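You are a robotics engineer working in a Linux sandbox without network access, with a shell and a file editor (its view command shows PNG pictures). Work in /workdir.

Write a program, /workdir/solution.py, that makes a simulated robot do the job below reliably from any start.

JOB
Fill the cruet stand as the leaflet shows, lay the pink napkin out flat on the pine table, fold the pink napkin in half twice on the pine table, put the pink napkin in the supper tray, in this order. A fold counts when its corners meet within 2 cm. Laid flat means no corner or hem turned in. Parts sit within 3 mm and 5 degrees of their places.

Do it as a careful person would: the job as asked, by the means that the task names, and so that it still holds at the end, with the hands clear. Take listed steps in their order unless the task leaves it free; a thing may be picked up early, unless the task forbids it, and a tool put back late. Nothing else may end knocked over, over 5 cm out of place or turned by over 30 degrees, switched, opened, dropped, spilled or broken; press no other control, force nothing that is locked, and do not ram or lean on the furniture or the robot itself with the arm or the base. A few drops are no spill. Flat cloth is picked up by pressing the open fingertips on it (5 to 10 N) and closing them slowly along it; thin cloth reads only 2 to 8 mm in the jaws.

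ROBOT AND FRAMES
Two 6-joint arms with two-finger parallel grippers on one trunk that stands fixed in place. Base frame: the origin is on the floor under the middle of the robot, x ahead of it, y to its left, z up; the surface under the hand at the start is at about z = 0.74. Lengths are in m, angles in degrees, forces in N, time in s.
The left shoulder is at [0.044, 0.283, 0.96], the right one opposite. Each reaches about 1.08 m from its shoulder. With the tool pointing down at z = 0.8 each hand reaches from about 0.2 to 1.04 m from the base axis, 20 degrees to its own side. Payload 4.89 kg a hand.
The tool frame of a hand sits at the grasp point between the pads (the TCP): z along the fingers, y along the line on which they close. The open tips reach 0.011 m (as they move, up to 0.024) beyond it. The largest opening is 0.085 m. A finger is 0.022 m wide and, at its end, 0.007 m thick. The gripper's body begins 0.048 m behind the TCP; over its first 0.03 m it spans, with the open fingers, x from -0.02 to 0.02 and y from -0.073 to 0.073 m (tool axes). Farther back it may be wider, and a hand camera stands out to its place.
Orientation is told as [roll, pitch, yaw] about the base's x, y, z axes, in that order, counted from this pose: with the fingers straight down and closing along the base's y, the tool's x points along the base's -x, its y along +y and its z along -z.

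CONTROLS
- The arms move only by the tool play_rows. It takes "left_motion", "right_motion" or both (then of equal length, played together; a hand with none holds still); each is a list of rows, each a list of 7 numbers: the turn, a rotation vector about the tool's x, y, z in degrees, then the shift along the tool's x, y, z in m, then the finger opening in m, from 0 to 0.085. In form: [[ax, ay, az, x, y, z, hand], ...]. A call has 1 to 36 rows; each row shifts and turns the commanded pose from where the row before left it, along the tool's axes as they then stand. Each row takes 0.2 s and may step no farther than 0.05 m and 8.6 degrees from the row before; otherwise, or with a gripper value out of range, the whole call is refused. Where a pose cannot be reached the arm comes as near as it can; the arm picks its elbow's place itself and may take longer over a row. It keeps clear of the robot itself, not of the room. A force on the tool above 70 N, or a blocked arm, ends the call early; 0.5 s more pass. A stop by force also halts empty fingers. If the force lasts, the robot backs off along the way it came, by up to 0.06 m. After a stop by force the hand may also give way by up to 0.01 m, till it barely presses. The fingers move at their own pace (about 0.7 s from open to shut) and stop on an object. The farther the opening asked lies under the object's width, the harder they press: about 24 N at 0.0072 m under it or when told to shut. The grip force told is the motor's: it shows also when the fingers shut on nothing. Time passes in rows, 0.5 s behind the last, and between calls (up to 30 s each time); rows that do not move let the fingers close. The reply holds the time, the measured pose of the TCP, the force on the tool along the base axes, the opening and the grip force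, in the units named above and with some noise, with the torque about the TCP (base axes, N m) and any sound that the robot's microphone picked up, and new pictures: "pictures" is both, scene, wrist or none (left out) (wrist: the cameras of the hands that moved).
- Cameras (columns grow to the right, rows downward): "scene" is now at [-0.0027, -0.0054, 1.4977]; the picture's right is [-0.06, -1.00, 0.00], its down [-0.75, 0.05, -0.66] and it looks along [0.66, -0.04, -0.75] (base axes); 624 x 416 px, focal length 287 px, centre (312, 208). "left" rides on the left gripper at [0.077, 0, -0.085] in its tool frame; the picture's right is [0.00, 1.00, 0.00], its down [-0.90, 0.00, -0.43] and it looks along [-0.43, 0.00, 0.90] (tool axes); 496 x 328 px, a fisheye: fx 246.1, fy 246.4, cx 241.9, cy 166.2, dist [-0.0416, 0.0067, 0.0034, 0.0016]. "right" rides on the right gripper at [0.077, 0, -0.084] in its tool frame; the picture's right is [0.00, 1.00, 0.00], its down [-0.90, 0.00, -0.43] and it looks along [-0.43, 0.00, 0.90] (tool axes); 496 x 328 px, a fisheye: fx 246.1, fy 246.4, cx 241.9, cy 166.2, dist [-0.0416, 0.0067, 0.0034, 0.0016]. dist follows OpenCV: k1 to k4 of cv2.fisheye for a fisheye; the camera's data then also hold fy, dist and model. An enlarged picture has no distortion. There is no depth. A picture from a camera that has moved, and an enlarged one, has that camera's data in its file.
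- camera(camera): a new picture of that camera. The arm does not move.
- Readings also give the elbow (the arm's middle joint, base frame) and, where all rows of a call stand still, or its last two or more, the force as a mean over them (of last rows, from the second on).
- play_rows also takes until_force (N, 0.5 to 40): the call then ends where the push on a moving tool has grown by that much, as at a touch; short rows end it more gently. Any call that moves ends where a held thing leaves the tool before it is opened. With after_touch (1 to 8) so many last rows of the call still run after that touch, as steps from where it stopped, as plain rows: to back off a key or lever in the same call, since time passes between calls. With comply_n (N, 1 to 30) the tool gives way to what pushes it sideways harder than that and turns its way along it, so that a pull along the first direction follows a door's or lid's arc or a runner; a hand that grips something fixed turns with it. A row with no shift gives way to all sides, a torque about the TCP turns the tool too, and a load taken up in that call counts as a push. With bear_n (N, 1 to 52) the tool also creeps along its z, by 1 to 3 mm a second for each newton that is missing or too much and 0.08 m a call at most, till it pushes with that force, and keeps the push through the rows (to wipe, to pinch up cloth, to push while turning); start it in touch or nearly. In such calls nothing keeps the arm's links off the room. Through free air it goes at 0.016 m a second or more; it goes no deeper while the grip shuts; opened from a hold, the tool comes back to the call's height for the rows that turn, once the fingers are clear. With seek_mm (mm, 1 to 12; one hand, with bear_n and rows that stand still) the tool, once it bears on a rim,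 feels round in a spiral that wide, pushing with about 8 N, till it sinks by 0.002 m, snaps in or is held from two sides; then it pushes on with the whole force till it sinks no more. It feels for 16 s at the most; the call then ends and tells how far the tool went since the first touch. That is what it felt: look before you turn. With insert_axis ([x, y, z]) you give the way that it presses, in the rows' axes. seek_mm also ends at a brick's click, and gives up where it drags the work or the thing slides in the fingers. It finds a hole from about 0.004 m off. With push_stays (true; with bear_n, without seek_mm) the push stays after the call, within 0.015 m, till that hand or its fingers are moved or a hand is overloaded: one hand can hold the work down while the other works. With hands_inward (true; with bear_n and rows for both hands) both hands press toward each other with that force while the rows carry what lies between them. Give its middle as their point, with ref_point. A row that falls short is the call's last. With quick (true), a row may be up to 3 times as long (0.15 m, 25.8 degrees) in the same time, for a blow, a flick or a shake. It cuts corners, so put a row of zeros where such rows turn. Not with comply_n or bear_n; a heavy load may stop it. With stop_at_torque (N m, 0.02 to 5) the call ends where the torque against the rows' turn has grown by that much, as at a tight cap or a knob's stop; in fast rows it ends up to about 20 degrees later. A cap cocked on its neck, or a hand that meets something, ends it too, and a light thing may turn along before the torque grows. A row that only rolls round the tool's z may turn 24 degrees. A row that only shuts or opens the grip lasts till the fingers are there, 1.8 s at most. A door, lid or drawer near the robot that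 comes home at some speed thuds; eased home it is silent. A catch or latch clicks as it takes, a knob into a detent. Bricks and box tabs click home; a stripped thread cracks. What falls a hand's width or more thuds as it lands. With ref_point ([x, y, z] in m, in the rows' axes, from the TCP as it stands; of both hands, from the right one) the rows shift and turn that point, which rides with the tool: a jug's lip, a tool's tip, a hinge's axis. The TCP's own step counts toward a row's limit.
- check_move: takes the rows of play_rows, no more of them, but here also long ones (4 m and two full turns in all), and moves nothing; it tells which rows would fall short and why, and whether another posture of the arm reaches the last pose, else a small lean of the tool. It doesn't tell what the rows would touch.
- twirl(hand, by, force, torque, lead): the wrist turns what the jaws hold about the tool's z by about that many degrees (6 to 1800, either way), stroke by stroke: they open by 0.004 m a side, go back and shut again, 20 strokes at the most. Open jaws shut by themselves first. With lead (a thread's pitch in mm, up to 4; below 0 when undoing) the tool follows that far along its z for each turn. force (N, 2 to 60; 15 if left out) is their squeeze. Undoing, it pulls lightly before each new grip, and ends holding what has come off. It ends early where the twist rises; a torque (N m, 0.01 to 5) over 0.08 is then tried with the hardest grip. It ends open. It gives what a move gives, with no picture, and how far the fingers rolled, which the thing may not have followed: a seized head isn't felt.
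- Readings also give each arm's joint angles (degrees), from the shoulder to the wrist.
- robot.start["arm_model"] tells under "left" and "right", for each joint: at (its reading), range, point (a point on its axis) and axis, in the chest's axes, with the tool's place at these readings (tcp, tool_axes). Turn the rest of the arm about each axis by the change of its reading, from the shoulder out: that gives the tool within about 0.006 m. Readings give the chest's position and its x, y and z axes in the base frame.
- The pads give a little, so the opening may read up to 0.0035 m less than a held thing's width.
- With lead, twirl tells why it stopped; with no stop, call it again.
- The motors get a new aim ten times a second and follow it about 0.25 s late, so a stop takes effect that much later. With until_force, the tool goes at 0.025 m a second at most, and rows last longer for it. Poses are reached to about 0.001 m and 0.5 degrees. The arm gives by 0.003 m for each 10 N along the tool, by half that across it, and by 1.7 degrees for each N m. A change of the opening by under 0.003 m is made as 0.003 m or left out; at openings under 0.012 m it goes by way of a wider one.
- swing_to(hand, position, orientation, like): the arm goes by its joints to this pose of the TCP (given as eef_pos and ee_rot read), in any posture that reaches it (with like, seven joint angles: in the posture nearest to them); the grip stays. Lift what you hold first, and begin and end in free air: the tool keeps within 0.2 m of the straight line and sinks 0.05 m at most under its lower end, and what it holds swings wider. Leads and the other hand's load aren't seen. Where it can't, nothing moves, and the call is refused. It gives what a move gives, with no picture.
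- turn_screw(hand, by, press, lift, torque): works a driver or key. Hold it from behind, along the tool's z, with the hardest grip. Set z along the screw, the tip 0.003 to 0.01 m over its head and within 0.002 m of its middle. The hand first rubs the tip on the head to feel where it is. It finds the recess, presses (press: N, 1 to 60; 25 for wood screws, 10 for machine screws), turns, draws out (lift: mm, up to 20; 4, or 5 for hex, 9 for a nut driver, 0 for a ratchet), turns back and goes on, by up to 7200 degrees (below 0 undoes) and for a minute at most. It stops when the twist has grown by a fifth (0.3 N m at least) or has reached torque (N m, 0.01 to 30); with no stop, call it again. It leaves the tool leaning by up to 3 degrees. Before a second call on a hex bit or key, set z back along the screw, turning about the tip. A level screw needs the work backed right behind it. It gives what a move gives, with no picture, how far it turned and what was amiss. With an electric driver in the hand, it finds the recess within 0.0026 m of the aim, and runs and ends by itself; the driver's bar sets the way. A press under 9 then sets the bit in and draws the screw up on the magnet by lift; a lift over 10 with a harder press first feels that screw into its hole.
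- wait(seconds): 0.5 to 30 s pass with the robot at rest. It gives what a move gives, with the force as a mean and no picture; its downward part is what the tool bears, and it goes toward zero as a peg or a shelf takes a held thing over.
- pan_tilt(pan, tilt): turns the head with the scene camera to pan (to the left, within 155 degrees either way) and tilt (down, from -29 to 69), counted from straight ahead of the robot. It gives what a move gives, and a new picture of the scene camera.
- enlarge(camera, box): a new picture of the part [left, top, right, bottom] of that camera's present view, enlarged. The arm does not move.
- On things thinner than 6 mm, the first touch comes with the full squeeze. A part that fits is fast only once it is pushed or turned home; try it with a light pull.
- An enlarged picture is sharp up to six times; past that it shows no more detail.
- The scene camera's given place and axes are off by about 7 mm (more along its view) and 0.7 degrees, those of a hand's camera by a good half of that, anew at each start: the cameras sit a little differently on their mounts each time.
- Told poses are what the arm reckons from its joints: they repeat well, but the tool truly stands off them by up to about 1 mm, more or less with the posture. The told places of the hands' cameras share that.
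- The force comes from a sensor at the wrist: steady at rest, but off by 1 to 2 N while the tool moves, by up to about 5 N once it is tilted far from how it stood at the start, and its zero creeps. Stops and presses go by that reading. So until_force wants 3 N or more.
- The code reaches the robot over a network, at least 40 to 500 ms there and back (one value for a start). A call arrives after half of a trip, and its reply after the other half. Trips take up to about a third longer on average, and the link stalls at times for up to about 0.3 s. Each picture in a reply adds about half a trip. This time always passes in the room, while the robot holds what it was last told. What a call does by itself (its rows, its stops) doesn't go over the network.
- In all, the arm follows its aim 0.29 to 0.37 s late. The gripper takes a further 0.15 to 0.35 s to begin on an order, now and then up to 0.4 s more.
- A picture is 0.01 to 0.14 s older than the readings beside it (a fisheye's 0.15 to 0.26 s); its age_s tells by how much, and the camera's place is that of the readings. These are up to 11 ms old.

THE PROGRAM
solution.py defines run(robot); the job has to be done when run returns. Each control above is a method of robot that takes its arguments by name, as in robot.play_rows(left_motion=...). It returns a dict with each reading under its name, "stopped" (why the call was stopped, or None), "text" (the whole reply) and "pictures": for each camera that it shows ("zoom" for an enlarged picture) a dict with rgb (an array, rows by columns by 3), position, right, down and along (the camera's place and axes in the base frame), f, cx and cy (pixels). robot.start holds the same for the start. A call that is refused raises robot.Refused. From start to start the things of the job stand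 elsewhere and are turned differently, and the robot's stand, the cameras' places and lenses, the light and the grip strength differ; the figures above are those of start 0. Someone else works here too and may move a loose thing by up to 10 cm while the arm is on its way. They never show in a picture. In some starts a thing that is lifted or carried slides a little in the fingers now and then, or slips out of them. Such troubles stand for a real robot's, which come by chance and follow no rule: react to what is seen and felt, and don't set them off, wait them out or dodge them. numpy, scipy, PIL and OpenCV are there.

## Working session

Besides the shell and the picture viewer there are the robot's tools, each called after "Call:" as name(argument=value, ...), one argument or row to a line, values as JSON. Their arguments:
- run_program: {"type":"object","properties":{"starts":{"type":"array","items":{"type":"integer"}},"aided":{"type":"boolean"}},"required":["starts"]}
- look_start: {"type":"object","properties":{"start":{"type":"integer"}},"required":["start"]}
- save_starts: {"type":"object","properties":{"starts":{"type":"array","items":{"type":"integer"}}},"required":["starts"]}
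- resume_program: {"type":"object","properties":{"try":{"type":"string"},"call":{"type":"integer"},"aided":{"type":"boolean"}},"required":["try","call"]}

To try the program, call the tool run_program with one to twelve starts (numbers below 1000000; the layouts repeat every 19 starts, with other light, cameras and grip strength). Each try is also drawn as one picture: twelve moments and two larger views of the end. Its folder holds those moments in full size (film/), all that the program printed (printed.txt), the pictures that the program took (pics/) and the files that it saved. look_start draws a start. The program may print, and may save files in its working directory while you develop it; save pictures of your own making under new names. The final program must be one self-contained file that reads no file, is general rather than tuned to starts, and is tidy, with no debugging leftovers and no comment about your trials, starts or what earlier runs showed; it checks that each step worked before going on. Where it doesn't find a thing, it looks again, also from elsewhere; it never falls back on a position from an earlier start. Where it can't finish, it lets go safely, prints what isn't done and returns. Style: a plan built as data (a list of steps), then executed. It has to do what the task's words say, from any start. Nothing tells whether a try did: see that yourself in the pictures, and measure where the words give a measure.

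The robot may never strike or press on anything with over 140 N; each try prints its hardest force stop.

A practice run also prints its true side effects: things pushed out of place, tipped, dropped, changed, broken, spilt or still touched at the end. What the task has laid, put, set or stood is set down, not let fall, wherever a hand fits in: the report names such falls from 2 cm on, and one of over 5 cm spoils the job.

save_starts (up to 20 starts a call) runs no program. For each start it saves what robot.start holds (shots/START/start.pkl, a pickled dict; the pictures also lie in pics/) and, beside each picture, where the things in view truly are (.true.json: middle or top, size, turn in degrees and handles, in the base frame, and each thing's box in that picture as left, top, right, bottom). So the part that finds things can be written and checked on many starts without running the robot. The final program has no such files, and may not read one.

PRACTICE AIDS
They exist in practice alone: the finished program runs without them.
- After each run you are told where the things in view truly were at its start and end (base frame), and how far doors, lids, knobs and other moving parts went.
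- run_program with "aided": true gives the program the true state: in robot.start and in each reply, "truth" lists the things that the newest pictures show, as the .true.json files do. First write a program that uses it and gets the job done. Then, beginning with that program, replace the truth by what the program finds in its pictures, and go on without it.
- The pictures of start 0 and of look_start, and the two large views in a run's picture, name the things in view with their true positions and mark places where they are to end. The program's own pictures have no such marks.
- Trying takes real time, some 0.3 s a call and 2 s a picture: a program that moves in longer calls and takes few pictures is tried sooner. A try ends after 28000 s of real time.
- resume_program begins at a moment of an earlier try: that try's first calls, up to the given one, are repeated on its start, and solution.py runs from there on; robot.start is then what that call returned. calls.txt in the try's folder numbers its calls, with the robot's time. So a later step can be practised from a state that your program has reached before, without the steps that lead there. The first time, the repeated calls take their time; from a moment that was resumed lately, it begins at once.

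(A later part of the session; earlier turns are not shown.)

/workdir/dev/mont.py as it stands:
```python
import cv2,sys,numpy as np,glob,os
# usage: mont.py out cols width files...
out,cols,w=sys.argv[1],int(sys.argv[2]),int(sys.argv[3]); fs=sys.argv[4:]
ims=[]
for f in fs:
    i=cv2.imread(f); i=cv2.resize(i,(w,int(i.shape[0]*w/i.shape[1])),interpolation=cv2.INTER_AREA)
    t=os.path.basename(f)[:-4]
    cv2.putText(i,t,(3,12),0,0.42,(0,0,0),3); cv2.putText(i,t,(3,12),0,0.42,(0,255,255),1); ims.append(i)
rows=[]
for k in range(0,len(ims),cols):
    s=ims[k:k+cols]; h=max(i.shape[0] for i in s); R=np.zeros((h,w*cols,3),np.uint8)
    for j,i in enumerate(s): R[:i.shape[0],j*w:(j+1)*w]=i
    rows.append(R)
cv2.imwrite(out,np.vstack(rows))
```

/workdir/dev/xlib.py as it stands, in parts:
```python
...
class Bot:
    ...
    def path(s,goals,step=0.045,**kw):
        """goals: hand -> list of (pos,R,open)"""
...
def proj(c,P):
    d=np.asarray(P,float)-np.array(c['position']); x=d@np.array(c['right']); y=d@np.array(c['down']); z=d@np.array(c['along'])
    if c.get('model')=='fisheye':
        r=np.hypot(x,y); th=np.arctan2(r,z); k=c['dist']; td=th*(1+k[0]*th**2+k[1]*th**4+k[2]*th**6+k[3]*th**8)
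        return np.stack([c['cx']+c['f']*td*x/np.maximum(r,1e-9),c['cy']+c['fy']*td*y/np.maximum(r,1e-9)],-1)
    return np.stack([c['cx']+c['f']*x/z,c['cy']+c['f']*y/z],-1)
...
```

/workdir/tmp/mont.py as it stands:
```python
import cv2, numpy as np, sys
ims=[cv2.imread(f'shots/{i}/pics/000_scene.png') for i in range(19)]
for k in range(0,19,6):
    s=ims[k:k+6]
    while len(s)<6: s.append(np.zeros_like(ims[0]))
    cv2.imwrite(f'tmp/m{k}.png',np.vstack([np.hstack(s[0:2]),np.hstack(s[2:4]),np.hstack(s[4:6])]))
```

Call:
run_program(
  starts=[0,1,2,3,4,5,6,7,8,9,10,11],
  aided=true,
)

```text
start 0: the program ran to its end; ended at 7 s after 4 calls; force stops 0; side effects: none; picture: runs/004_start0/film.png
truly, at the start (base frame, m): cruet stand middle [0.801, 0.15, 0.779], turned 98.0 degrees; salt pot middle [0.519, 0.144, 0.773], turned 45.0 degrees; pepper pot middle [0.678, 0.044, 0.773], turned 111.0 degrees; vinegar bottle middle [0.547, 0.269, 0.789], turned -36.0 degrees; oil bottle middle [0.704, 0.301, 0.789], turned 66.0 degrees; mustard pot middle [0.623, 0.156, 0.761], turned -88.0 degrees; mustard lid middle [0.73, 0.394, 0.753], turned -131.0 degrees; pink napkin middle [0.659, -0.098, 0.757], its own corners [[0.669, 0.0, 0.741], [0.736, -0.101, 0.741], [0.603, -0.222, 0.741], [0.529, -0.084, 0.741]], 27% lying open; pine table top [0.8, -0.07, 0.74], turned -90.0 degrees; supper tray top [0.721, -0.388, 0.744], turned -106.0 degrees; supper tray middle [0.721, -0.388, 0.749], turned -106.0 degrees
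truly, at the end (base frame, m): cruet stand middle [0.801, 0.15, 0.779], turned 98.0 degrees; salt pot middle [0.519, 0.144, 0.773], turned 45.0 degrees; pepper pot middle [0.678, 0.044, 0.773], turned 111.0 degrees; vinegar bottle middle [0.547, 0.269, 0.789], turned -36.0 degrees; oil bottle middle [0.704, 0.301, 0.789], turned 66.0 degrees; mustard pot middle [0.623, 0.156, 0.761], turned -88.0 degrees; mustard lid middle [0.73, 0.394, 0.753], turned -131.0 degrees; pink napkin middle [0.659, -0.098, 0.757], its own corners [[0.669, 0.0, 0.741], [0.736, -0.101, 0.741], [0.603, -0.222, 0.741], [0.529, -0.084, 0.741]], 27% lying open; pine table top [0.8, -0.07, 0.74], turned -90.0 degrees; supper tray top [0.721, -0.388, 0.744], turned -106.0 degrees; supper tray middle [0.721, -0.388, 0.749], turned -106.0 degrees
[4s sim 2.0]  L [0.4494, 0.4499, 1.05] [-0.4, 0.0, -0.1] F[-0.4, 0.1, 0.5] w0.0851 g0.0 R [0.659, -0.0974, 1.0004] [0.0, -19.7, -0.2] F[0.3, -0.2, -0.1] w0.0851 g0.0 
{'name': 'pink napkin', 'centre': [0.659, -0.098, 0.757], 'corners': [[0.529, -0.084, 0.741], [0.615, -0.23, 0.741], [0.736, -0.123, 0.77], [0.7, -0.003, 0.744]], 'top_z': 0.797, 'own_corners': [[0.669, 0.0, 0.741], [0.736, -0.101, 0.741], [0.603, -0.222, 0.741], [0.529, -0.084, 0.741]], 'lies_open': 0.27}
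[10s sim 5.9]  L [0.4498, 0.45, 1.0499] [-0.1, 0.0, -0.1] F[0.0, -0.7, 0.1] w0.0851 g0.1 R [0.5502, -0.4499, 1.0496] [0.0, -0.5, 0.4] F[0.9, -0.7, -0.2] w0.0851 g0.1

start 1: the program ran to its end; ended at 5 s after 4 calls; force stops 0; side effects: none; picture: runs/004_start1/film.png
truly, at the start (base frame, m): cruet stand middle [0.809, 0.396, 0.779], turned -73.0 degrees; salt pot middle [0.82, 0.2, 0.773], turned -47.0 degrees; pepper pot middle [0.661, 0.102, 0.773], turned 53.0 degrees; vinegar bottle middle [0.523, 0.191, 0.789], turned -33.0 degrees; oil bottle middle [0.55, 0.1, 0.789], turned 84.0 degrees; mustard pot middle [0.515, 0.275, 0.761], turned -31.0 degrees; mustard lid middle [0.729, 0.181, 0.753], turned -131.0 degrees; pink napkin middle [0.683, -0.03, 0.759], its own corners [[0.666, 0.043, 0.741], [0.752, -0.042, 0.741], [0.634, -0.139, 0.741], [0.548, -0.072, 0.741]], 26% lying open; pine table top [0.8, -0.02, 0.74], turned -90.0 degrees; supper tray top [0.634, -0.378, 0.744], turned -89.0 degrees; supper tray middle [0.634, -0.378, 0.749], turned -89.0 degrees
truly, at the end (base frame, m): cruet stand middle [0.809, 0.396, 0.779], turned -73.0 degrees; salt pot middle [0.82, 0.2, 0.773], turned -47.0 degrees; pepper pot middle [0.661, 0.102, 0.773], turned 53.0 degrees; vinegar bottle middle [0.523, 0.191, 0.789], turned -33.0 degrees; oil bottle middle [0.55, 0.1, 0.789], turned 84.0 degrees; mustard pot middle [0.515, 0.275, 0.761], turned -31.0 degrees; mustard lid middle [0.729, 0.181, 0.753], turned -131.0 degrees; pink napkin middle [0.683, -0.03, 0.759], its own corners [[0.666, 0.043, 0.741], [0.752, -0.042, 0.741], [0.634, -0.139, 0.741], [0.548, -0.072, 0.741]], 26% lying open; pine table top [0.8, -0.02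, 0.74], turned -90.0 degrees; supper tray top [0.634, -0.378, 0.744], turned -89.0 degrees; supper tray middle [0.634, -0.378, 0.749], turned -89.0 degrees
[4s sim 1.9]  L [0.4497, 0.4505, 1.05] [-0.1, 0.0, 0.0] F[0.3, 0.0, 0.6] w0.0851 g0.0 R [0.6822, -0.0292, 0.9997] [-0.2, -20.0, 0.1] F[0.0, 0.3, 0.0] w0.0851 g0.0 
{'name': 'pink napkin', 'centre': [0.683, -0.03, 0.759], 'corners': [[0.548, -0.072, 0.741], [0.67, -0.162, 0.751], [0.762, -0.025, 0.774], [0.717, 0.074, 0.741]], 'top_z': 0.798, 'own_corners': [[0.666, 0.043, 0.741], [0.752, -0.042, 0.741], [0.634, -0.139, 0.741], [0.548, -0.072, 0.741]], 'lies_open': 0.26}
[8s sim 4.8]  L [0.4503, 0.4498, 1.05] [0.0, 0.0, 0.0] F[0.8, -0.3, 0.4] w0.0851 g0.0 R [0.5496, -0.4502, 1.0491] [0.4, -0.3, 0.1] F[-0.2, -0.1, -0.4] w0.0851 g0.1

start 2: the program ran to its end; ended at 6 s after 4 calls; force stops 0; side effects: none; picture: runs/004_start2/film.png
truly, at the start (base frame, m): cruet stand middle [0.713, 0.416, 0.779], turned 89.0 degrees; salt pot middle [0.601, 0.253, 0.773], turned -48.0 degrees; pepper pot middle [0.54, 0.557, 0.773], turned -32.0 degrees; vinegar bottle middle [0.464, 0.532, 0.789], turned -45.0 degrees; oil bottle middle [0.411, 0.429, 0.789], turned -55.0 degrees; mustard pot middle [0.421, 0.288, 0.761], turned 2.0 degrees; mustard lid middle [0.605, 0.428, 0.753], turned -136.0 degrees; pink napkin middle [0.521, 0.106, 0.76], its own corners [[0.561, 0.167, 0.741], [0.575, 0.04, 0.743], [0.431, 0.024, 0.741], [0.403, 0.149, 0.741]], 25% lying open; pine table top [0.7, 0.08, 0.74], turned -90.0 degrees; supper tray top [0.681, -0.297, 0.744], turned -73.0 degrees; supper tray middle [0.681, -0.297, 0.749], turned -73.0 degrees
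truly, at the end (base frame, m): cruet stand middle [0.713, 0.416, 0.779], turned 89.0 degrees; salt pot middle [0.601, 0.253, 0.773], turned -48.0 degrees; pepper pot middle [0.54, 0.557, 0.773], turned -32.0 degrees; vinegar bottle middle [0.464, 0.532, 0.789], turned -45.0 degrees; oil bottle middle [0.411, 0.429, 0.789], turned -55.0 degrees; mustard pot middle [0.421, 0.288, 0.761], turned 2.0 degrees; mustard lid middle [0.605, 0.428, 0.753], turned -136.0 degrees; pink napkin middle [0.521, 0.106, 0.76], its own corners [[0.561, 0.167, 0.741], [0.575, 0.04, 0.743], [0.431, 0.024, 0.741], [0.403, 0.149, 0.741]], 25% lying open; pine table top [0.7, 0.08, 0.74], turned -90.0 degrees; supper tray top [0.681, -0.297, 0.744], turned -73.0 degrees; supper tray middle [0.681, -0.297, 0.749], turned -73.0 degrees
[4s sim 1.6]  L [0.4498, 0.4496, 1.05] [-0.1, 0.0, 0.0] F[0.4, 0.3, -0.3] w0.0851 g0.0 R [0.5209, 0.1059, 0.9996] [-0.3, -19.9, -0.2] F[0.9, 0.8, -0.6] w0.0851 g0.1 
{'name': 'pink napkin', 'centre': [0.521, 0.106, 0.76], 'corners': [[0.403, 0.149, 0.741], [0.447, -0.001, 0.741], [0.576, 0.041, 0.758], [0.594, 0.172, 0.763]], 'top_z': 0.806, 'own_corners': [[0.561, 0.167, 0.741], [0.575, 0.04, 0.743], [0.431, 0.024, 0.741], [0.403, 0.149, 0.741]], 'lies_open': 0.25}
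[9s sim 5.6]  L [0.4498, 0.4498, 1.0498] [0.0, 0.0, 0.0] F[0.3, 0.3, -0.1] w0.0851 g0.0 R [0.5527, -0.451, 1.0478] [0.8, -0.3, 0.4] F[-0.1, 0.4, 0.0] w0.0851 g0.1

start 3: the program ran to its end; ended at 5 s after 4 calls; force stops 0; side effects: none; picture: runs/004_start3/film.png
truly, at the start (base frame, m): cruet stand middle [0.678, 0.243, 0.779], turned -39.0 degrees; salt pot middle [0.854, 0.368, 0.773], turned -83.0 degrees; pepper pot middle [0.689, 0.415, 0.773], turned 114.0 degrees; vinegar bottle middle [0.779, 0.458, 0.789], turned 138.0 degrees; oil bottle middle [0.543, 0.388, 0.789], turned -88.0 degrees; mustard pot middle [0.509, 0.248, 0.761], turned -17.0 degrees; mustard lid middle [0.605, 0.483, 0.753], turned 15.0 degrees; pink napkin middle [0.675, -0.011, 0.758], its own corners [[0.689, 0.09, 0.741], [0.753, -0.003, 0.741], [0.625, -0.128, 0.741], [0.542, -0.003, 0.741]], 27% lying open; pine table top [0.8, 0.03, 0.74], turned -90.0 degrees; supper tray top [0.765, -0.349, 0.744], turned -72.0 degrees; supper tray middle [0.765, -0.349, 0.749], turned -72.0 degrees
truly, at the end (base frame, m): cruet stand middle [0.678, 0.243, 0.779], turned -39.0 degrees; salt pot middle [0.854, 0.368, 0.773], turned -83.0 degrees; pepper pot middle [0.689, 0.415, 0.773], turned 114.0 degrees; vinegar bottle middle [0.779, 0.458, 0.789], turned 138.0 degrees; oil bottle middle [0.543, 0.388, 0.789], turned -88.0 degrees; mustard pot middle [0.509, 0.248, 0.761], turned -17.0 degrees; mustard lid middle [0.605, 0.483, 0.753], turned 15.0 degrees; pink napkin middle [0.675, -0.011, 0.758], its own corners [[0.689, 0.09, 0.741], [0.753, -0.003, 0.741], [0.625, -0.128, 0.741], [0.542, -0.003, 0.741]], 27% lying open; pine table top [0.8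, 0.03, 0.74], turned -90.0 degrees; supper tray top [0.765, -0.349, 0.744], turned -72.0 degrees; supper tray middle [0.765, -0.349, 0.749], turned -72.0 degrees
[4s sim 1.8]  L [0.4503, 0.4499, 1.0498] [0.0, -0.2, 0.1] F[0.2, -0.2, -0.1] w0.0851 g0.2 R [0.6743, -0.0109, 1.0006] [-0.1, -19.9, 0.0] F[-1.7, 1.4, 0.7] w0.0851 g0.0 
{'name': 'pink napkin', 'centre': [0.675, -0.011, 0.758], 'corners': [[0.54, -0.018, 0.741], [0.652, -0.142, 0.741], [0.754, -0.035, 0.744], [0.705, 0.09, 0.741]], 'top_z': 0.806, 'own_corners': [[0.689, 0.09, 0.741], [0.753, -0.003, 0.741], [0.625, -0.128, 0.741], [0.542, -0.003, 0.741]], 'lies_open': 0.27}
[9s sim 4.9]  L [0.4503, 0.4498, 1.0498] [0.0, 0.0, 0.0] F[0.3, 0.0, -0.2] w0.0851 g0.0 R [0.55, -0.4498, 1.0486] [0.4, -0.2, 0.0] F[-0.3, 1.1, 0.2] w0.0851 g0.0

start 4: the program ran to its end; ended at 5 s after 4 calls; force stops 0; side effects: none; picture: runs/004_start4/film.png
truly, at the start (base frame, m): cruet stand middle [0.784, 0.389, 0.779], turned -109.0 degrees; salt pot middle [0.591, 0.169, 0.773], turned -102.0 degrees; pepper pot middle [0.583, 0.302, 0.773], turned 34.0 degrees; vinegar bottle middle [0.543, 0.388, 0.789], turned -69.0 degrees; oil bottle middle [0.605, 0.377, 0.789], turned 178.0 degrees; mustard pot middle [0.623, 0.569, 0.761], turned 112.0 degrees; mustard lid middle [0.455, 0.445, 0.753], turned -162.0 degrees; pink napkin middle [0.556, 0.035, 0.76], its own corners [[0.59, 0.12, 0.741], [0.626, 0.009, 0.741], [0.524, -0.072, 0.741], [0.423, 0.09, 0.741]], 30% lying open; pine table top [0.75, 0.03, 0.74], turned -90.0 degrees; supper tray top [0.707, -0.247, 0.744], turned -99.0 degrees; supper tray middle [0.707, -0.247, 0.749], turned -99.0 degrees
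truly, at the end (base frame, m): cruet stand middle [0.784, 0.389, 0.779], turned -109.0 degrees; salt pot middle [0.591, 0.169, 0.773], turned -102.0 degrees; pepper pot middle [0.583, 0.302, 0.773], turned 34.0 degrees; vinegar bottle middle [0.543, 0.388, 0.789], turned -69.0 degrees; oil bottle middle [0.605, 0.377, 0.789], turned 178.0 degrees; mustard pot middle [0.623, 0.569, 0.761], turned 112.0 degrees; mustard lid middle [0.455, 0.445, 0.753], turned -162.0 degrees; pink napkin middle [0.556, 0.035, 0.76], its own corners [[0.59, 0.12, 0.741], [0.626, 0.009, 0.741], [0.524, -0.072, 0.741], [0.423, 0.09, 0.741]], 30% lying open; pine table top [0.75, 0.03, 0.74], turned -90.0 degrees; supper tray top [0.707, -0.247, 0.744], turned -99.0 degrees; supper tray middle [0.707, -0.247, 0.749], turned -99.0 degrees
[4s sim 1.8]  L [0.4499, 0.4504, 1.05] [-0.2, 0.0, 0.1] F[-0.3, -0.4, 0.3] w0.0851 g0.0 R [0.5563, 0.0352, 1.0006] [0.1, -20.1, -0.1] F[0.3, -0.3, 0.9] w0.0851 g0.1 
{'name': 'pink napkin', 'centre': [0.556, 0.035, 0.76], 'corners': [[0.423, 0.09, 0.741], [0.481, -0.059, 0.741], [0.63, -0.001, 0.774], [0.649, 0.106, 0.741]], 'top_z': 0.807, 'own_corners': [[0.59, 0.12, 0.741], [0.626, 0.009, 0.741], [0.524, -0.072, 0.741], [0.423, 0.09, 0.741]], 'lies_open': 0.3}
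[9s sim 5.1]  L [0.4502, 0.4501, 1.0499] [-0.1, 0.0, 0.1] F[0.0, 0.1, 0.0] w0.0851 g0.2 R [0.5501, -0.45, 1.0506] [0.4, -0.1, 0.3] F[0.3, 1.1, 0.3] w0.0851 g0.0

start 5: the program ran to its end; ended at 7 s after 4 calls; force stops 0; side effects: none; picture: runs/004_start5/film.png
truly, at the start (base frame, m): cruet stand middle [0.718, 0.204, 0.779], turned -103.0 degrees; salt pot middle [0.527, 0.038, 0.773], turned -116.0 degrees; pepper pot middle [0.402, 0.215, 0.773], turned -14.0 degrees; vinegar bottle middle [0.544, 0.417, 0.789], turned 176.0 degrees; oil bottle middle [0.737, 0.413, 0.789], turned -83.0 degrees; mustard pot middle [0.599, 0.203, 0.761], turned -162.0 degrees; mustard lid middle [0.48, 0.256, 0.753], turned 9.0 degrees; pink napkin middle [0.533, -0.117, 0.757], its own corners [[0.555, -0.04, 0.741], [0.612, -0.12, 0.741], [0.481, -0.241, 0.741], [0.393, -0.103, 0.741]], 28% lying open; pine table top [0.7, -0.07, 0.74], turned -90.0 degrees; supper tray top [0.573, -0.448, 0.744], turned -95.0 degrees; supper tray middle [0.573, -0.448, 0.749], turned -95.0 degrees
truly, at the end (base frame, m): cruet stand middle [0.718, 0.204, 0.779], turned -103.0 degrees; salt pot middle [0.527, 0.038, 0.773], turned -116.0 degrees; pepper pot middle [0.402, 0.215, 0.773], turned -14.0 degrees; vinegar bottle middle [0.544, 0.417, 0.789], turned 176.0 degrees; oil bottle middle [0.737, 0.413, 0.789], turned -83.0 degrees; mustard pot middle [0.599, 0.203, 0.761], turned -162.0 degrees; mustard lid middle [0.48, 0.256, 0.753], turned 9.0 degrees; pink napkin middle [0.533, -0.117, 0.757], its own corners [[0.555, -0.04, 0.741], [0.612, -0.12, 0.741], [0.481, -0.241, 0.741], [0.393, -0.103, 0.741]], 28% lying open; pine table top [0.7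, -0.07, 0.74], turned -90.0 degrees; supper tray top [0.573, -0.448, 0.744], turned -95.0 degrees; supper tray middle [0.573, -0.448, 0.749], turned -95.0 degrees
[5s sim 1.8]  L [0.4497, 0.4501, 1.05] [-0.1, -0.2, 0.0] F[0.4, -0.1, -0.1] w0.0851 g0.0 R [0.5332, -0.1168, 0.9997] [0.0, -19.9, 0.2] F[0.5, -0.6, -0.1] w0.0851 g0.1 
{'name': 'pink napkin', 'centre': [0.533, -0.117, 0.757], 'corners': [[0.393, -0.103, 0.741], [0.494, -0.248, 0.744], [0.612, -0.141, 0.768], [0.608, -0.036, 0.741]], 'top_z': 0.802, 'own_corners': [[0.555, -0.04, 0.741], [0.612, -0.12, 0.741], [0.481, -0.241, 0.741], [0.393, -0.103, 0.741]], 'lies_open': 0.28}
[10s sim 5.7]  L [0.4498, 0.4503, 1.0499] [0.0, 0.0, 0.0] F[0.3, -0.5, -0.2] w0.0851 g0.1 R [0.5486, -0.451, 1.0506] [0.3, -0.2, -0.1] F[0.2, 1.1, -1.0] w0.0851 g0.1

start 6: the program ran to its end; ended at 7 s after 4 calls; force stops 0; side effects: none; picture: runs/004_start6/film.png
truly, at the start (base frame, m): cruet stand middle [0.635, 0.605, 0.779], turned -177.0 degrees; salt pot middle [0.622, 0.341, 0.773], turned 23.0 degrees; pepper pot middle [0.533, 0.337, 0.773], turned -124.0 degrees; vinegar bottle middle [0.748, 0.352, 0.789], turned -137.0 degrees; oil bottle middle [0.49, 0.405, 0.789], turned -150.0 degrees; mustard pot middle [0.595, 0.198, 0.761], turned -23.0 degrees; mustard lid middle [0.804, 0.514, 0.753], turned 21.0 degrees; pink napkin middle [0.563, 0.046, 0.757], its own corners [[0.566, 0.133, 0.741], [0.643, 0.051, 0.741], [0.529, -0.07, 0.741], [0.421, 0.07, 0.741]], 31% lying open; pine table top [0.75, 0.08, 0.74], turned -90.0 degrees; supper tray top [0.627, -0.288, 0.744], turned -67.0 degrees; supper tray middle [0.627, -0.288, 0.749], turned -67.0 degrees
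truly, at the end (base frame, m): cruet stand middle [0.635, 0.605, 0.779], turned -177.0 degrees; salt pot middle [0.622, 0.341, 0.773], turned 23.0 degrees; pepper pot middle [0.533, 0.337, 0.773], turned -124.0 degrees; vinegar bottle middle [0.748, 0.352, 0.789], turned -137.0 degrees; oil bottle middle [0.49, 0.405, 0.789], turned -150.0 degrees; mustard pot middle [0.595, 0.198, 0.761], turned -23.0 degrees; mustard lid middle [0.804, 0.514, 0.753], turned 21.0 degrees; pink napkin middle [0.563, 0.046, 0.757], its own corners [[0.566, 0.133, 0.741], [0.643, 0.051, 0.741], [0.529, -0.07, 0.741], [0.421, 0.07, 0.741]], 31% lying open; pine table top [0.75, 0.08, 0.74], turned -90.0 degrees; supper tray top [0.627, -0.288, 0.744], turned -67.0 degrees; supper tray middle [0.627, -0.288, 0.749], turned -67.0 degrees
[4s sim 2.4]  L [0.4505, 0.4501, 1.0502] [0.0, 0.0, 0.0] F[-0.1, 1.3, -0.7] w0.0851 g0.1 R [0.5641, 0.0452, 1.0002] [-0.1, -19.8, -0.1] F[0.3, 0.5, 0.6] w0.0851 g0.1 
{'name': 'pink napkin', 'centre': [0.563, 0.046, 0.757], 'corners': [[0.421, 0.07, 0.741], [0.539, -0.085, 0.748], [0.637, 0.01, 0.755], [0.627, 0.133, 0.741]], 'top_z': 0.8, 'own_corners': [[0.566, 0.133, 0.741], [0.643, 0.051, 0.741], [0.529, -0.07, 0.741], [0.421, 0.07, 0.741]], 'lies_open': 0.31}
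[10s sim 6.5]  L [0.4505, 0.4501, 1.0502] [0.0, 0.0, 0.0] F[-0.1, 0.3, -0.8] w0.0851 g0.0 R [0.5506, -0.4492, 1.0486] [-0.1, -0.2, 0.4] F[-0.5, 0.2, 0.6] w0.0851 g0.0

start 7: the program ran to its end; ended at 6 s after 4 calls; force stops 0; side effects: none; picture: runs/004_start7/film.png
truly, at the start (base frame, m): cruet stand middle [0.867, 0.292, 0.779], turned -78.0 degrees; salt pot middle [0.699, 0.424, 0.773], turned 141.0 degrees; pepper pot middle [0.724, 0.284, 0.773], turned 6.0 degrees; vinegar bottle middle [0.842, 0.018, 0.789], turned -110.0 degrees; oil bottle middle [0.575, 0.426, 0.789], turned 169.0 degrees; mustard pot middle [0.753, 0.109, 0.761], turned 17.0 degrees; mustard lid middle [0.591, 0.304, 0.753], turned 75.0 degrees; pink napkin middle [0.721, -0.087, 0.758], its own corners [[0.741, 0.001, 0.741], [0.802, -0.091, 0.741], [0.671, -0.199, 0.741], [0.583, -0.063, 0.741]], 28% lying open; pine table top [0.85, -0.07, 0.74], turned -90.0 degrees; supper tray top [0.787, -0.4, 0.744], turned -89.0 degrees; supper tray middle [0.787, -0.4, 0.749], turned -89.0 degrees
truly, at the end (base frame, m): cruet stand middle [0.867, 0.292, 0.779], turned -78.0 degrees; salt pot middle [0.699, 0.424, 0.773], turned 141.0 degrees; pepper pot middle [0.724, 0.284, 0.773], turned 6.0 degrees; vinegar bottle middle [0.842, 0.018, 0.789], turned -110.0 degrees; oil bottle middle [0.575, 0.426, 0.789], turned 169.0 degrees; mustard pot middle [0.753, 0.109, 0.761], turned 17.0 degrees; mustard lid middle [0.591, 0.304, 0.753], turned 75.0 degrees; pink napkin middle [0.721, -0.087, 0.758], its own corners [[0.741, 0.001, 0.741], [0.802, -0.091, 0.741], [0.671, -0.199, 0.741], [0.583, -0.063, 0.741]], 28% lying open; pine table top [0.85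, -0.07, 0.74], turned -90.0 degrees; supper tray top [0.787, -0.4, 0.744], turned -89.0 degrees; supper tray middle [0.787, -0.4, 0.749], turned -89.0 degrees
[5s sim 2.6]  L [0.4505, 0.4498, 1.0499] [0.0, 0.1, 0.0] F[1.0, -0.2, -1.1] w0.0852 g0.0 R [0.7209, -0.0884, 1.0003] [0.0, -19.8, -0.1] F[-0.4, -0.5, 0.2] w0.0852 g0.0 
{'name': 'pink napkin', 'centre': [0.721, -0.087, 0.758], 'corners': [[0.583, -0.063, 0.741], [0.697, -0.214, 0.743], [0.797, -0.116, 0.771], [0.785, -0.004, 0.742]], 'top_z': 0.801, 'own_corners': [[0.741, 0.001, 0.741], [0.802, -0.091, 0.741], [0.671, -0.199, 0.741], [0.583, -0.063, 0.741]], 'lies_open': 0.28}
[10s sim 6.2]  L [0.4507, 0.4497, 1.0499] [0.0, 0.1, 0.0] F[0.9, 0.1, -0.7] w0.0852 g0.0 R [0.5507, -0.4492, 1.0483] [0.0, -0.3, 0.2] F[0.1, 0.8, 0.4] w0.0852 g0.0

start 8: the program ran to its end; ended at 5 s after 4 calls; force stops 0; side effects: none; picture: runs/004_start8/film.png
truly, at the start (base frame, m): cruet stand middle [0.857, 0.245, 0.779], turned 88.0 degrees; salt pot middle [0.755, 0.301, 0.773], turned -58.0 degrees; pepper pot middle [0.673, 0.173, 0.773], turned 31.0 degrees; vinegar bottle middle [0.612, 0.318, 0.789], turned -97.0 degrees; oil bottle middle [0.652, 0.05, 0.789], turned 93.0 degrees; mustard pot middle [0.534, 0.359, 0.761], turned 156.0 degrees; mustard lid middle [0.884, 0.067, 0.753], turned 44.0 degrees; pink napkin middle [0.667, -0.105, 0.76], its own corners [[0.669, -0.018, 0.741], [0.739, -0.109, 0.741], [0.617, -0.198, 0.741], [0.544, -0.1, 0.741]], 24% lying open; pine table top [0.8, -0.07, 0.74], turned -90.0 degrees; supper tray top [0.732, -0.38, 0.744], turned -107.0 degrees; supper tray middle [0.732, -0.38, 0.749], turned -107.0 degrees
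truly, at the end (base frame, m): cruet stand middle [0.857, 0.245, 0.779], turned 88.0 degrees; salt pot middle [0.755, 0.301, 0.773], turned -58.0 degrees; pepper pot middle [0.673, 0.173, 0.773], turned 31.0 degrees; vinegar bottle middle [0.612, 0.318, 0.789], turned -97.0 degrees; oil bottle middle [0.652, 0.05, 0.789], turned 93.0 degrees; mustard pot middle [0.534, 0.359, 0.761], turned 156.0 degrees; mustard lid middle [0.884, 0.067, 0.753], turned 44.0 degrees; pink napkin middle [0.667, -0.105, 0.76], its own corners [[0.669, -0.018, 0.741], [0.739, -0.109, 0.741], [0.617, -0.198, 0.741], [0.544, -0.1, 0.741]], 24% lying open; pine table top [0.8, -0.07, 0.74], turned -90.0 degrees; supper tray top [0.732, -0.38, 0.744], turned -107.0 degrees; supper tray middle [0.732, -0.38, 0.749], turned -107.0 degrees
[5s sim 2.1]  L [0.4493, 0.4497, 1.0498] [-0.2, -0.2, -0.1] F[-0.4, -0.2, 0.6] w0.0851 g0.1 R [0.6669, -0.1048, 0.9999] [-0.2, -19.7, -0.1] F[-1.6, -0.6, -0.2] w0.0851 g0.1 
{'name': 'pink napkin', 'centre': [0.667, -0.105, 0.76], 'corners': [[0.544, -0.1, 0.741], [0.638, -0.22, 0.741], [0.739, -0.109, 0.741], [0.713, -0.015, 0.744]], 'top_z': 0.804, 'own_corners': [[0.669, -0.018, 0.741], [0.739, -0.109, 0.741], [0.617, -0.198, 0.741], [0.544, -0.1, 0.741]], 'lies_open': 0.24}
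[8s sim 4.7]  L [0.4497, 0.4495, 1.0499] [0.0, 0.0, -0.1] F[0.8, 0.2, -0.4] w0.0851 g0.1 R [0.5508, -0.4506, 1.0489] [0.3, -0.3, 0.0] F[-0.9, -0.4, -0.1] w0.0851 g0.1

start 9: the program ran to its end; ended at 5 s after 4 calls; force stops 0; side effects: none; picture: runs/004_start9/film.png
truly, at the start (base frame, m): cruet stand middle [0.822, 0.24, 0.779], turned 71.0 degrees; salt pot middle [0.599, 0.257, 0.773], turned -67.0 degrees; pepper pot middle [0.619, 0.36, 0.773], turned 115.0 degrees; vinegar bottle middle [0.683, 0.481, 0.789], turned -63.0 degrees; oil bottle middle [0.626, 0.076, 0.789], turned 74.0 degrees; mustard pot middle [0.614, 0.437, 0.761], turned -121.0 degrees; mustard lid middle [0.504, 0.373, 0.753], turned -22.0 degrees; pink napkin middle [0.692, -0.046, 0.758], its own corners [[0.682, 0.04, 0.741], [0.766, -0.027, 0.741], [0.656, -0.159, 0.741], [0.554, -0.06, 0.741]], 27% lying open; pine table top [0.8, -0.02, 0.74], turned -90.0 degrees; supper tray top [0.772, -0.305, 0.744], turned -81.0 degrees; supper tray middle [0.772, -0.305, 0.749], turned -81.0 degrees
truly, at the end (base frame, m): cruet stand middle [0.822, 0.24, 0.779], turned 71.0 degrees; salt pot middle [0.599, 0.257, 0.773], turned -67.0 degrees; pepper pot middle [0.619, 0.36, 0.773], turned 115.0 degrees; vinegar bottle middle [0.683, 0.481, 0.789], turned -63.0 degrees; oil bottle middle [0.626, 0.076, 0.789], turned 74.0 degrees; mustard pot middle [0.614, 0.437, 0.761], turned -121.0 degrees; mustard lid middle [0.504, 0.373, 0.753], turned -22.0 degrees; pink napkin middle [0.692, -0.046, 0.758], its own corners [[0.682, 0.04, 0.741], [0.766, -0.027, 0.741], [0.656, -0.159, 0.741], [0.554, -0.06, 0.741]], 27% lying open; pine table top [0.8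, -0.02, 0.74], turned -90.0 degrees; supper tray top [0.772, -0.305, 0.744], turned -81.0 degrees; supper tray middle [0.772, -0.305, 0.749], turned -81.0 degrees
[4s sim 1.5]  L [0.4501, 0.4499, 1.0496] [-0.1, -0.2, 0.0] F[0.3, 0.1, 0.4] w0.0853 g0.0 R [0.6923, -0.0458, 0.9997] [-0.1, -19.4, -0.1] F[0.2, 0.6, 0.1] w0.0853 g0.2 
{'name': 'pink napkin', 'centre': [0.692, -0.046, 0.758], 'corners': [[0.554, -0.06, 0.741], [0.683, -0.175, 0.741], [0.769, -0.056, 0.768], [0.683, 0.055, 0.744]], 'top_z': 0.802, 'own_corners': [[0.682, 0.04, 0.741], [0.766, -0.027, 0.741], [0.656, -0.159, 0.741], [0.554, -0.06, 0.741]], 'lies_open': 0.27}
[8s sim 4.4]  L [0.4501, 0.4497, 1.0498] [0.0, 0.0, 0.0] F[0.4, -0.9, 0.4] w0.0853 g0.0 R [0.5497, -0.4499, 1.0484] [0.1, -0.8, 0.3] F[0.1, 0.2, -0.9] w0.0853 g0.1

start 10: the program ran to its end; ended at 5 s after 4 calls; force stops 0; side effects: none; picture: runs/004_start10/film.png
truly, at the start (base frame, m): cruet stand middle [0.786, 0.172, 0.779], turned -93.0 degrees; salt pot middle [0.529, 0.266, 0.773], turned 67.0 degrees; pepper pot middle [0.682, 0.272, 0.773], turned 39.0 degrees; vinegar bottle middle [0.487, 0.14, 0.789], turned -157.0 degrees; oil bottle middle [0.584, 0.035, 0.789], turned 106.0 degrees; mustard pot middle [0.519, 0.354, 0.761], turned -43.0 degrees; mustard lid middle [0.499, 0.064, 0.753], turned -114.0 degrees; pink napkin middle [0.618, -0.11, 0.759], its own corners [[0.664, -0.044, 0.741], [0.677, -0.149, 0.741], [0.505, -0.168, 0.741], [0.518, -0.013, 0.741]], 29% lying open; pine table top [0.75, -0.07, 0.74], turned -90.0 degrees; supper tray top [0.736, -0.369, 0.744], turned -69.0 degrees; cruet leaflet middle [0.985, 0.164, 0.873], turned -91.0 degrees; supper tray middle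 [0.736, -0.369, 0.749], turned -69.0 degrees
truly, at the end (base frame, m): cruet stand middle [0.786, 0.172, 0.779], turned -93.0 degrees; salt pot middle [0.529, 0.266, 0.773], turned 67.0 degrees; pepper pot middle [0.682, 0.272, 0.773], turned 39.0 degrees; vinegar bottle middle [0.487, 0.14, 0.789], turned -157.0 degrees; oil bottle middle [0.584, 0.035, 0.789], turned 106.0 degrees; mustard pot middle [0.519, 0.354, 0.761], turned -43.0 degrees; mustard lid middle [0.499, 0.064, 0.753], turned -114.0 degrees; pink napkin middle [0.618, -0.11, 0.759], its own corners [[0.664, -0.044, 0.741], [0.677, -0.149, 0.741], [0.505, -0.168, 0.741], [0.518, -0.013, 0.741]], 29% lying open; pine table top [0.75, -0.07, 0.74], turned -90.0 degrees; supper tray top [0.736, -0.369, 0.744], turned -69.0 degrees; supper tray middle [0.736, -0.369, 0.749], turned -69.0 degrees
[5s sim 2.1]  L [0.4501, 0.4499, 1.0497] [-0.2, -0.2, 0.0] F[0.4, -0.1, 0.2] w0.0851 g0.1 R [0.618, -0.1095, 1.0] [0.0, -19.9, -0.2] F[-0.1, -0.8, -1.3] w0.0851 g0.0 
{'name': 'pink napkin', 'centre': [0.618, -0.11, 0.759], 'corners': [[0.512, -0.198, 0.741], [0.681, -0.168, 0.776], [0.721, -0.066, 0.741], [0.518, -0.013, 0.741]], 'top_z': 0.806, 'own_corners': [[0.664, -0.044, 0.741], [0.677, -0.149, 0.741], [0.505, -0.168, 0.741], [0.518, -0.013, 0.741]], 'lies_open': 0.29}
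[9s sim 4.7]  L [0.4502, 0.4498, 1.0498] [0.0, 0.0, 0.0] F[0.3, -0.9, -0.3] w0.0851 g0.1 R [0.5509, -0.4508, 1.0504] [0.2, -0.4, 0.3] F[1.0, 0.2, -0.3] w0.0851 g0.1

start 11: the program ran to its end; ended at 5 s after 4 calls; force stops 0; side effects: none; picture: runs/004_start11/film.png
truly, at the start (base frame, m): cruet stand middle [0.73, 0.506, 0.779], turned 11.0 degrees; salt pot middle [0.561, 0.293, 0.773], turned 1.0 degrees; pepper pot middle [0.511, 0.41, 0.773], turned -54.0 degrees; vinegar bottle middle [0.501, 0.172, 0.789], turned 53.0 degrees; oil bottle middle [0.502, 0.473, 0.789], turned -106.0 degrees; mustard pot middle [0.772, 0.365, 0.761], turned 79.0 degrees; mustard lid middle [0.595, 0.13, 0.753], turned 17.0 degrees; pink napkin middle [0.678, 0.022, 0.758], its own corners [[0.676, 0.105, 0.741], [0.752, 0.014, 0.741], [0.7, -0.103, 0.741], [0.538, 0.028, 0.741]], 29% lying open; pine table top [0.8, 0.03, 0.74], turned -90.0 degrees; supper tray top [0.69, -0.359, 0.744], turned -109.0 degrees
truly, at the end (base frame, m): cruet stand middle [0.73, 0.506, 0.779], turned 11.0 degrees; salt pot middle [0.561, 0.293, 0.773], turned 1.0 degrees; pepper pot middle [0.511, 0.41, 0.773], turned -54.0 degrees; vinegar bottle middle [0.501, 0.172, 0.789], turned 53.0 degrees; oil bottle middle [0.502, 0.473, 0.789], turned -106.0 degrees; mustard pot middle [0.772, 0.365, 0.761], turned 79.0 degrees; mustard lid middle [0.595, 0.13, 0.753], turned 17.0 degrees; pink napkin middle [0.678, 0.022, 0.758], its own corners [[0.676, 0.105, 0.741], [0.752, 0.014, 0.741], [0.7, -0.103, 0.741], [0.538, 0.028, 0.741]], 29% lying open; pine table top [0.8, 0.03, 0.74], turned -90.0 degrees; supper tray top [0.69, -0.359, 0.744], turned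 -109.0 degrees; supper tray middle [0.69, -0.359, 0.749], turned -109.0 degrees
[4s sim 1.5]  L [0.4499, 0.4498, 1.0494] [0.0, -0.3, 0.0] F[0.0, 0.0, -0.3] w0.0851 g0.1 R [0.6781, 0.0223, 0.9998] [-0.2, -19.8, 0.0] F[-0.6, 0.1, 1.3] w0.0851 g0.0 
{'name': 'pink napkin', 'centre': [0.678, 0.022, 0.758], 'corners': [[0.538, 0.028, 0.741], [0.636, -0.089, 0.744], [0.753, 0.006, 0.756], [0.719, 0.119, 0.749]], 'top_z': 0.8, 'own_corners': [[0.676, 0.105, 0.741], [0.752, 0.014, 0.741], [0.7, -0.103, 0.741], [0.538, 0.028, 0.741]], 'lies_open': 0.29}
[8s sim 4.5]  L [0.4499, 0.4496, 1.0494] [0.0, 0.0, -0.1] F[0.6, 0.0, 0.1] w0.0851 g0.1 R [0.5493, -0.4504, 1.0478] [0.7, -0.5, 0.3] F[-0.6, 0.3, 0.5] w0.0851 g0.1
```

```bash
cd /workdir; ls -l --time-style=full-iso runs/004_start*/printed.txt | awk '{print $7,$9}'; ls runs/004_start0/pics; cat > tmp/v.py <<'E'
import cv2,json,re,sys,glob,numpy as np,ast
sys.path.insert(0,'dev'); from xlib import proj
for i in range(12):
    d=f'runs/004_start{i}'; n=ast.literal_eval([l for l in open(d+'/printed.txt') if l.startswith('{')][0])
    for k,f in enumerate(sorted(glob.glob(d+'/pics/*zoom.png'))):
        im=cv2.imread(f); c=json.load(open(f[:-3]+'json'))
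        for j,u in enumerate(proj(c,n['own_corners'])): cv2.circle(im,tuple(int(x) for x in u),5,(255,0,0),1); cv2.putText(im,str(j),(int(u[0])+6,int(u[1])),0,0.5,(255,0,0),1)
        if k==1: im=im[:,104:520]
        cv2.imwrite(f'tmp/z{k}_{i:02d}.png',im)
E
python3 tmp/v.py; python3 dev/mont.py tmp/a.png 4 400 tmp/z1_*.png;  python3 dev/mont.py tmp/b.png 4 400 tmp/z0_*.png
```

```text
03:34:37.935621549 runs/004_start0/printed.txt
03:33:48.679619195 runs/004_start1/printed.txt
03:33:47.899619157 runs/004_start10/printed.txt
03:34:42.183621752 runs/004_start11/printed.txt
03:33:46.679619099 runs/004_start2/printed.txt
03:34:42.595690371 runs/004_start3/printed.txt
03:34:42.391621762 runs/004_start4/printed.txt
03:34:40.047621650 runs/004_start5/printed.txt
03:33:47.535619140 runs/004_start6/printed.txt
03:33:45.867619060 runs/004_start7/printed.txt
03:33:47.627619144 runs/004_start8/printed.txt
03:34:39.880147825 runs/004_start9/printed.txt
000_left.json
000_left.png
000_right.json
000_right.png
000_scene.json
000_scene.png
001_left.json
001_left.png
001_right.json
001_right.png
002_zoom.json
002_zoom.png
005_zoom.json
005_zoom.png
```

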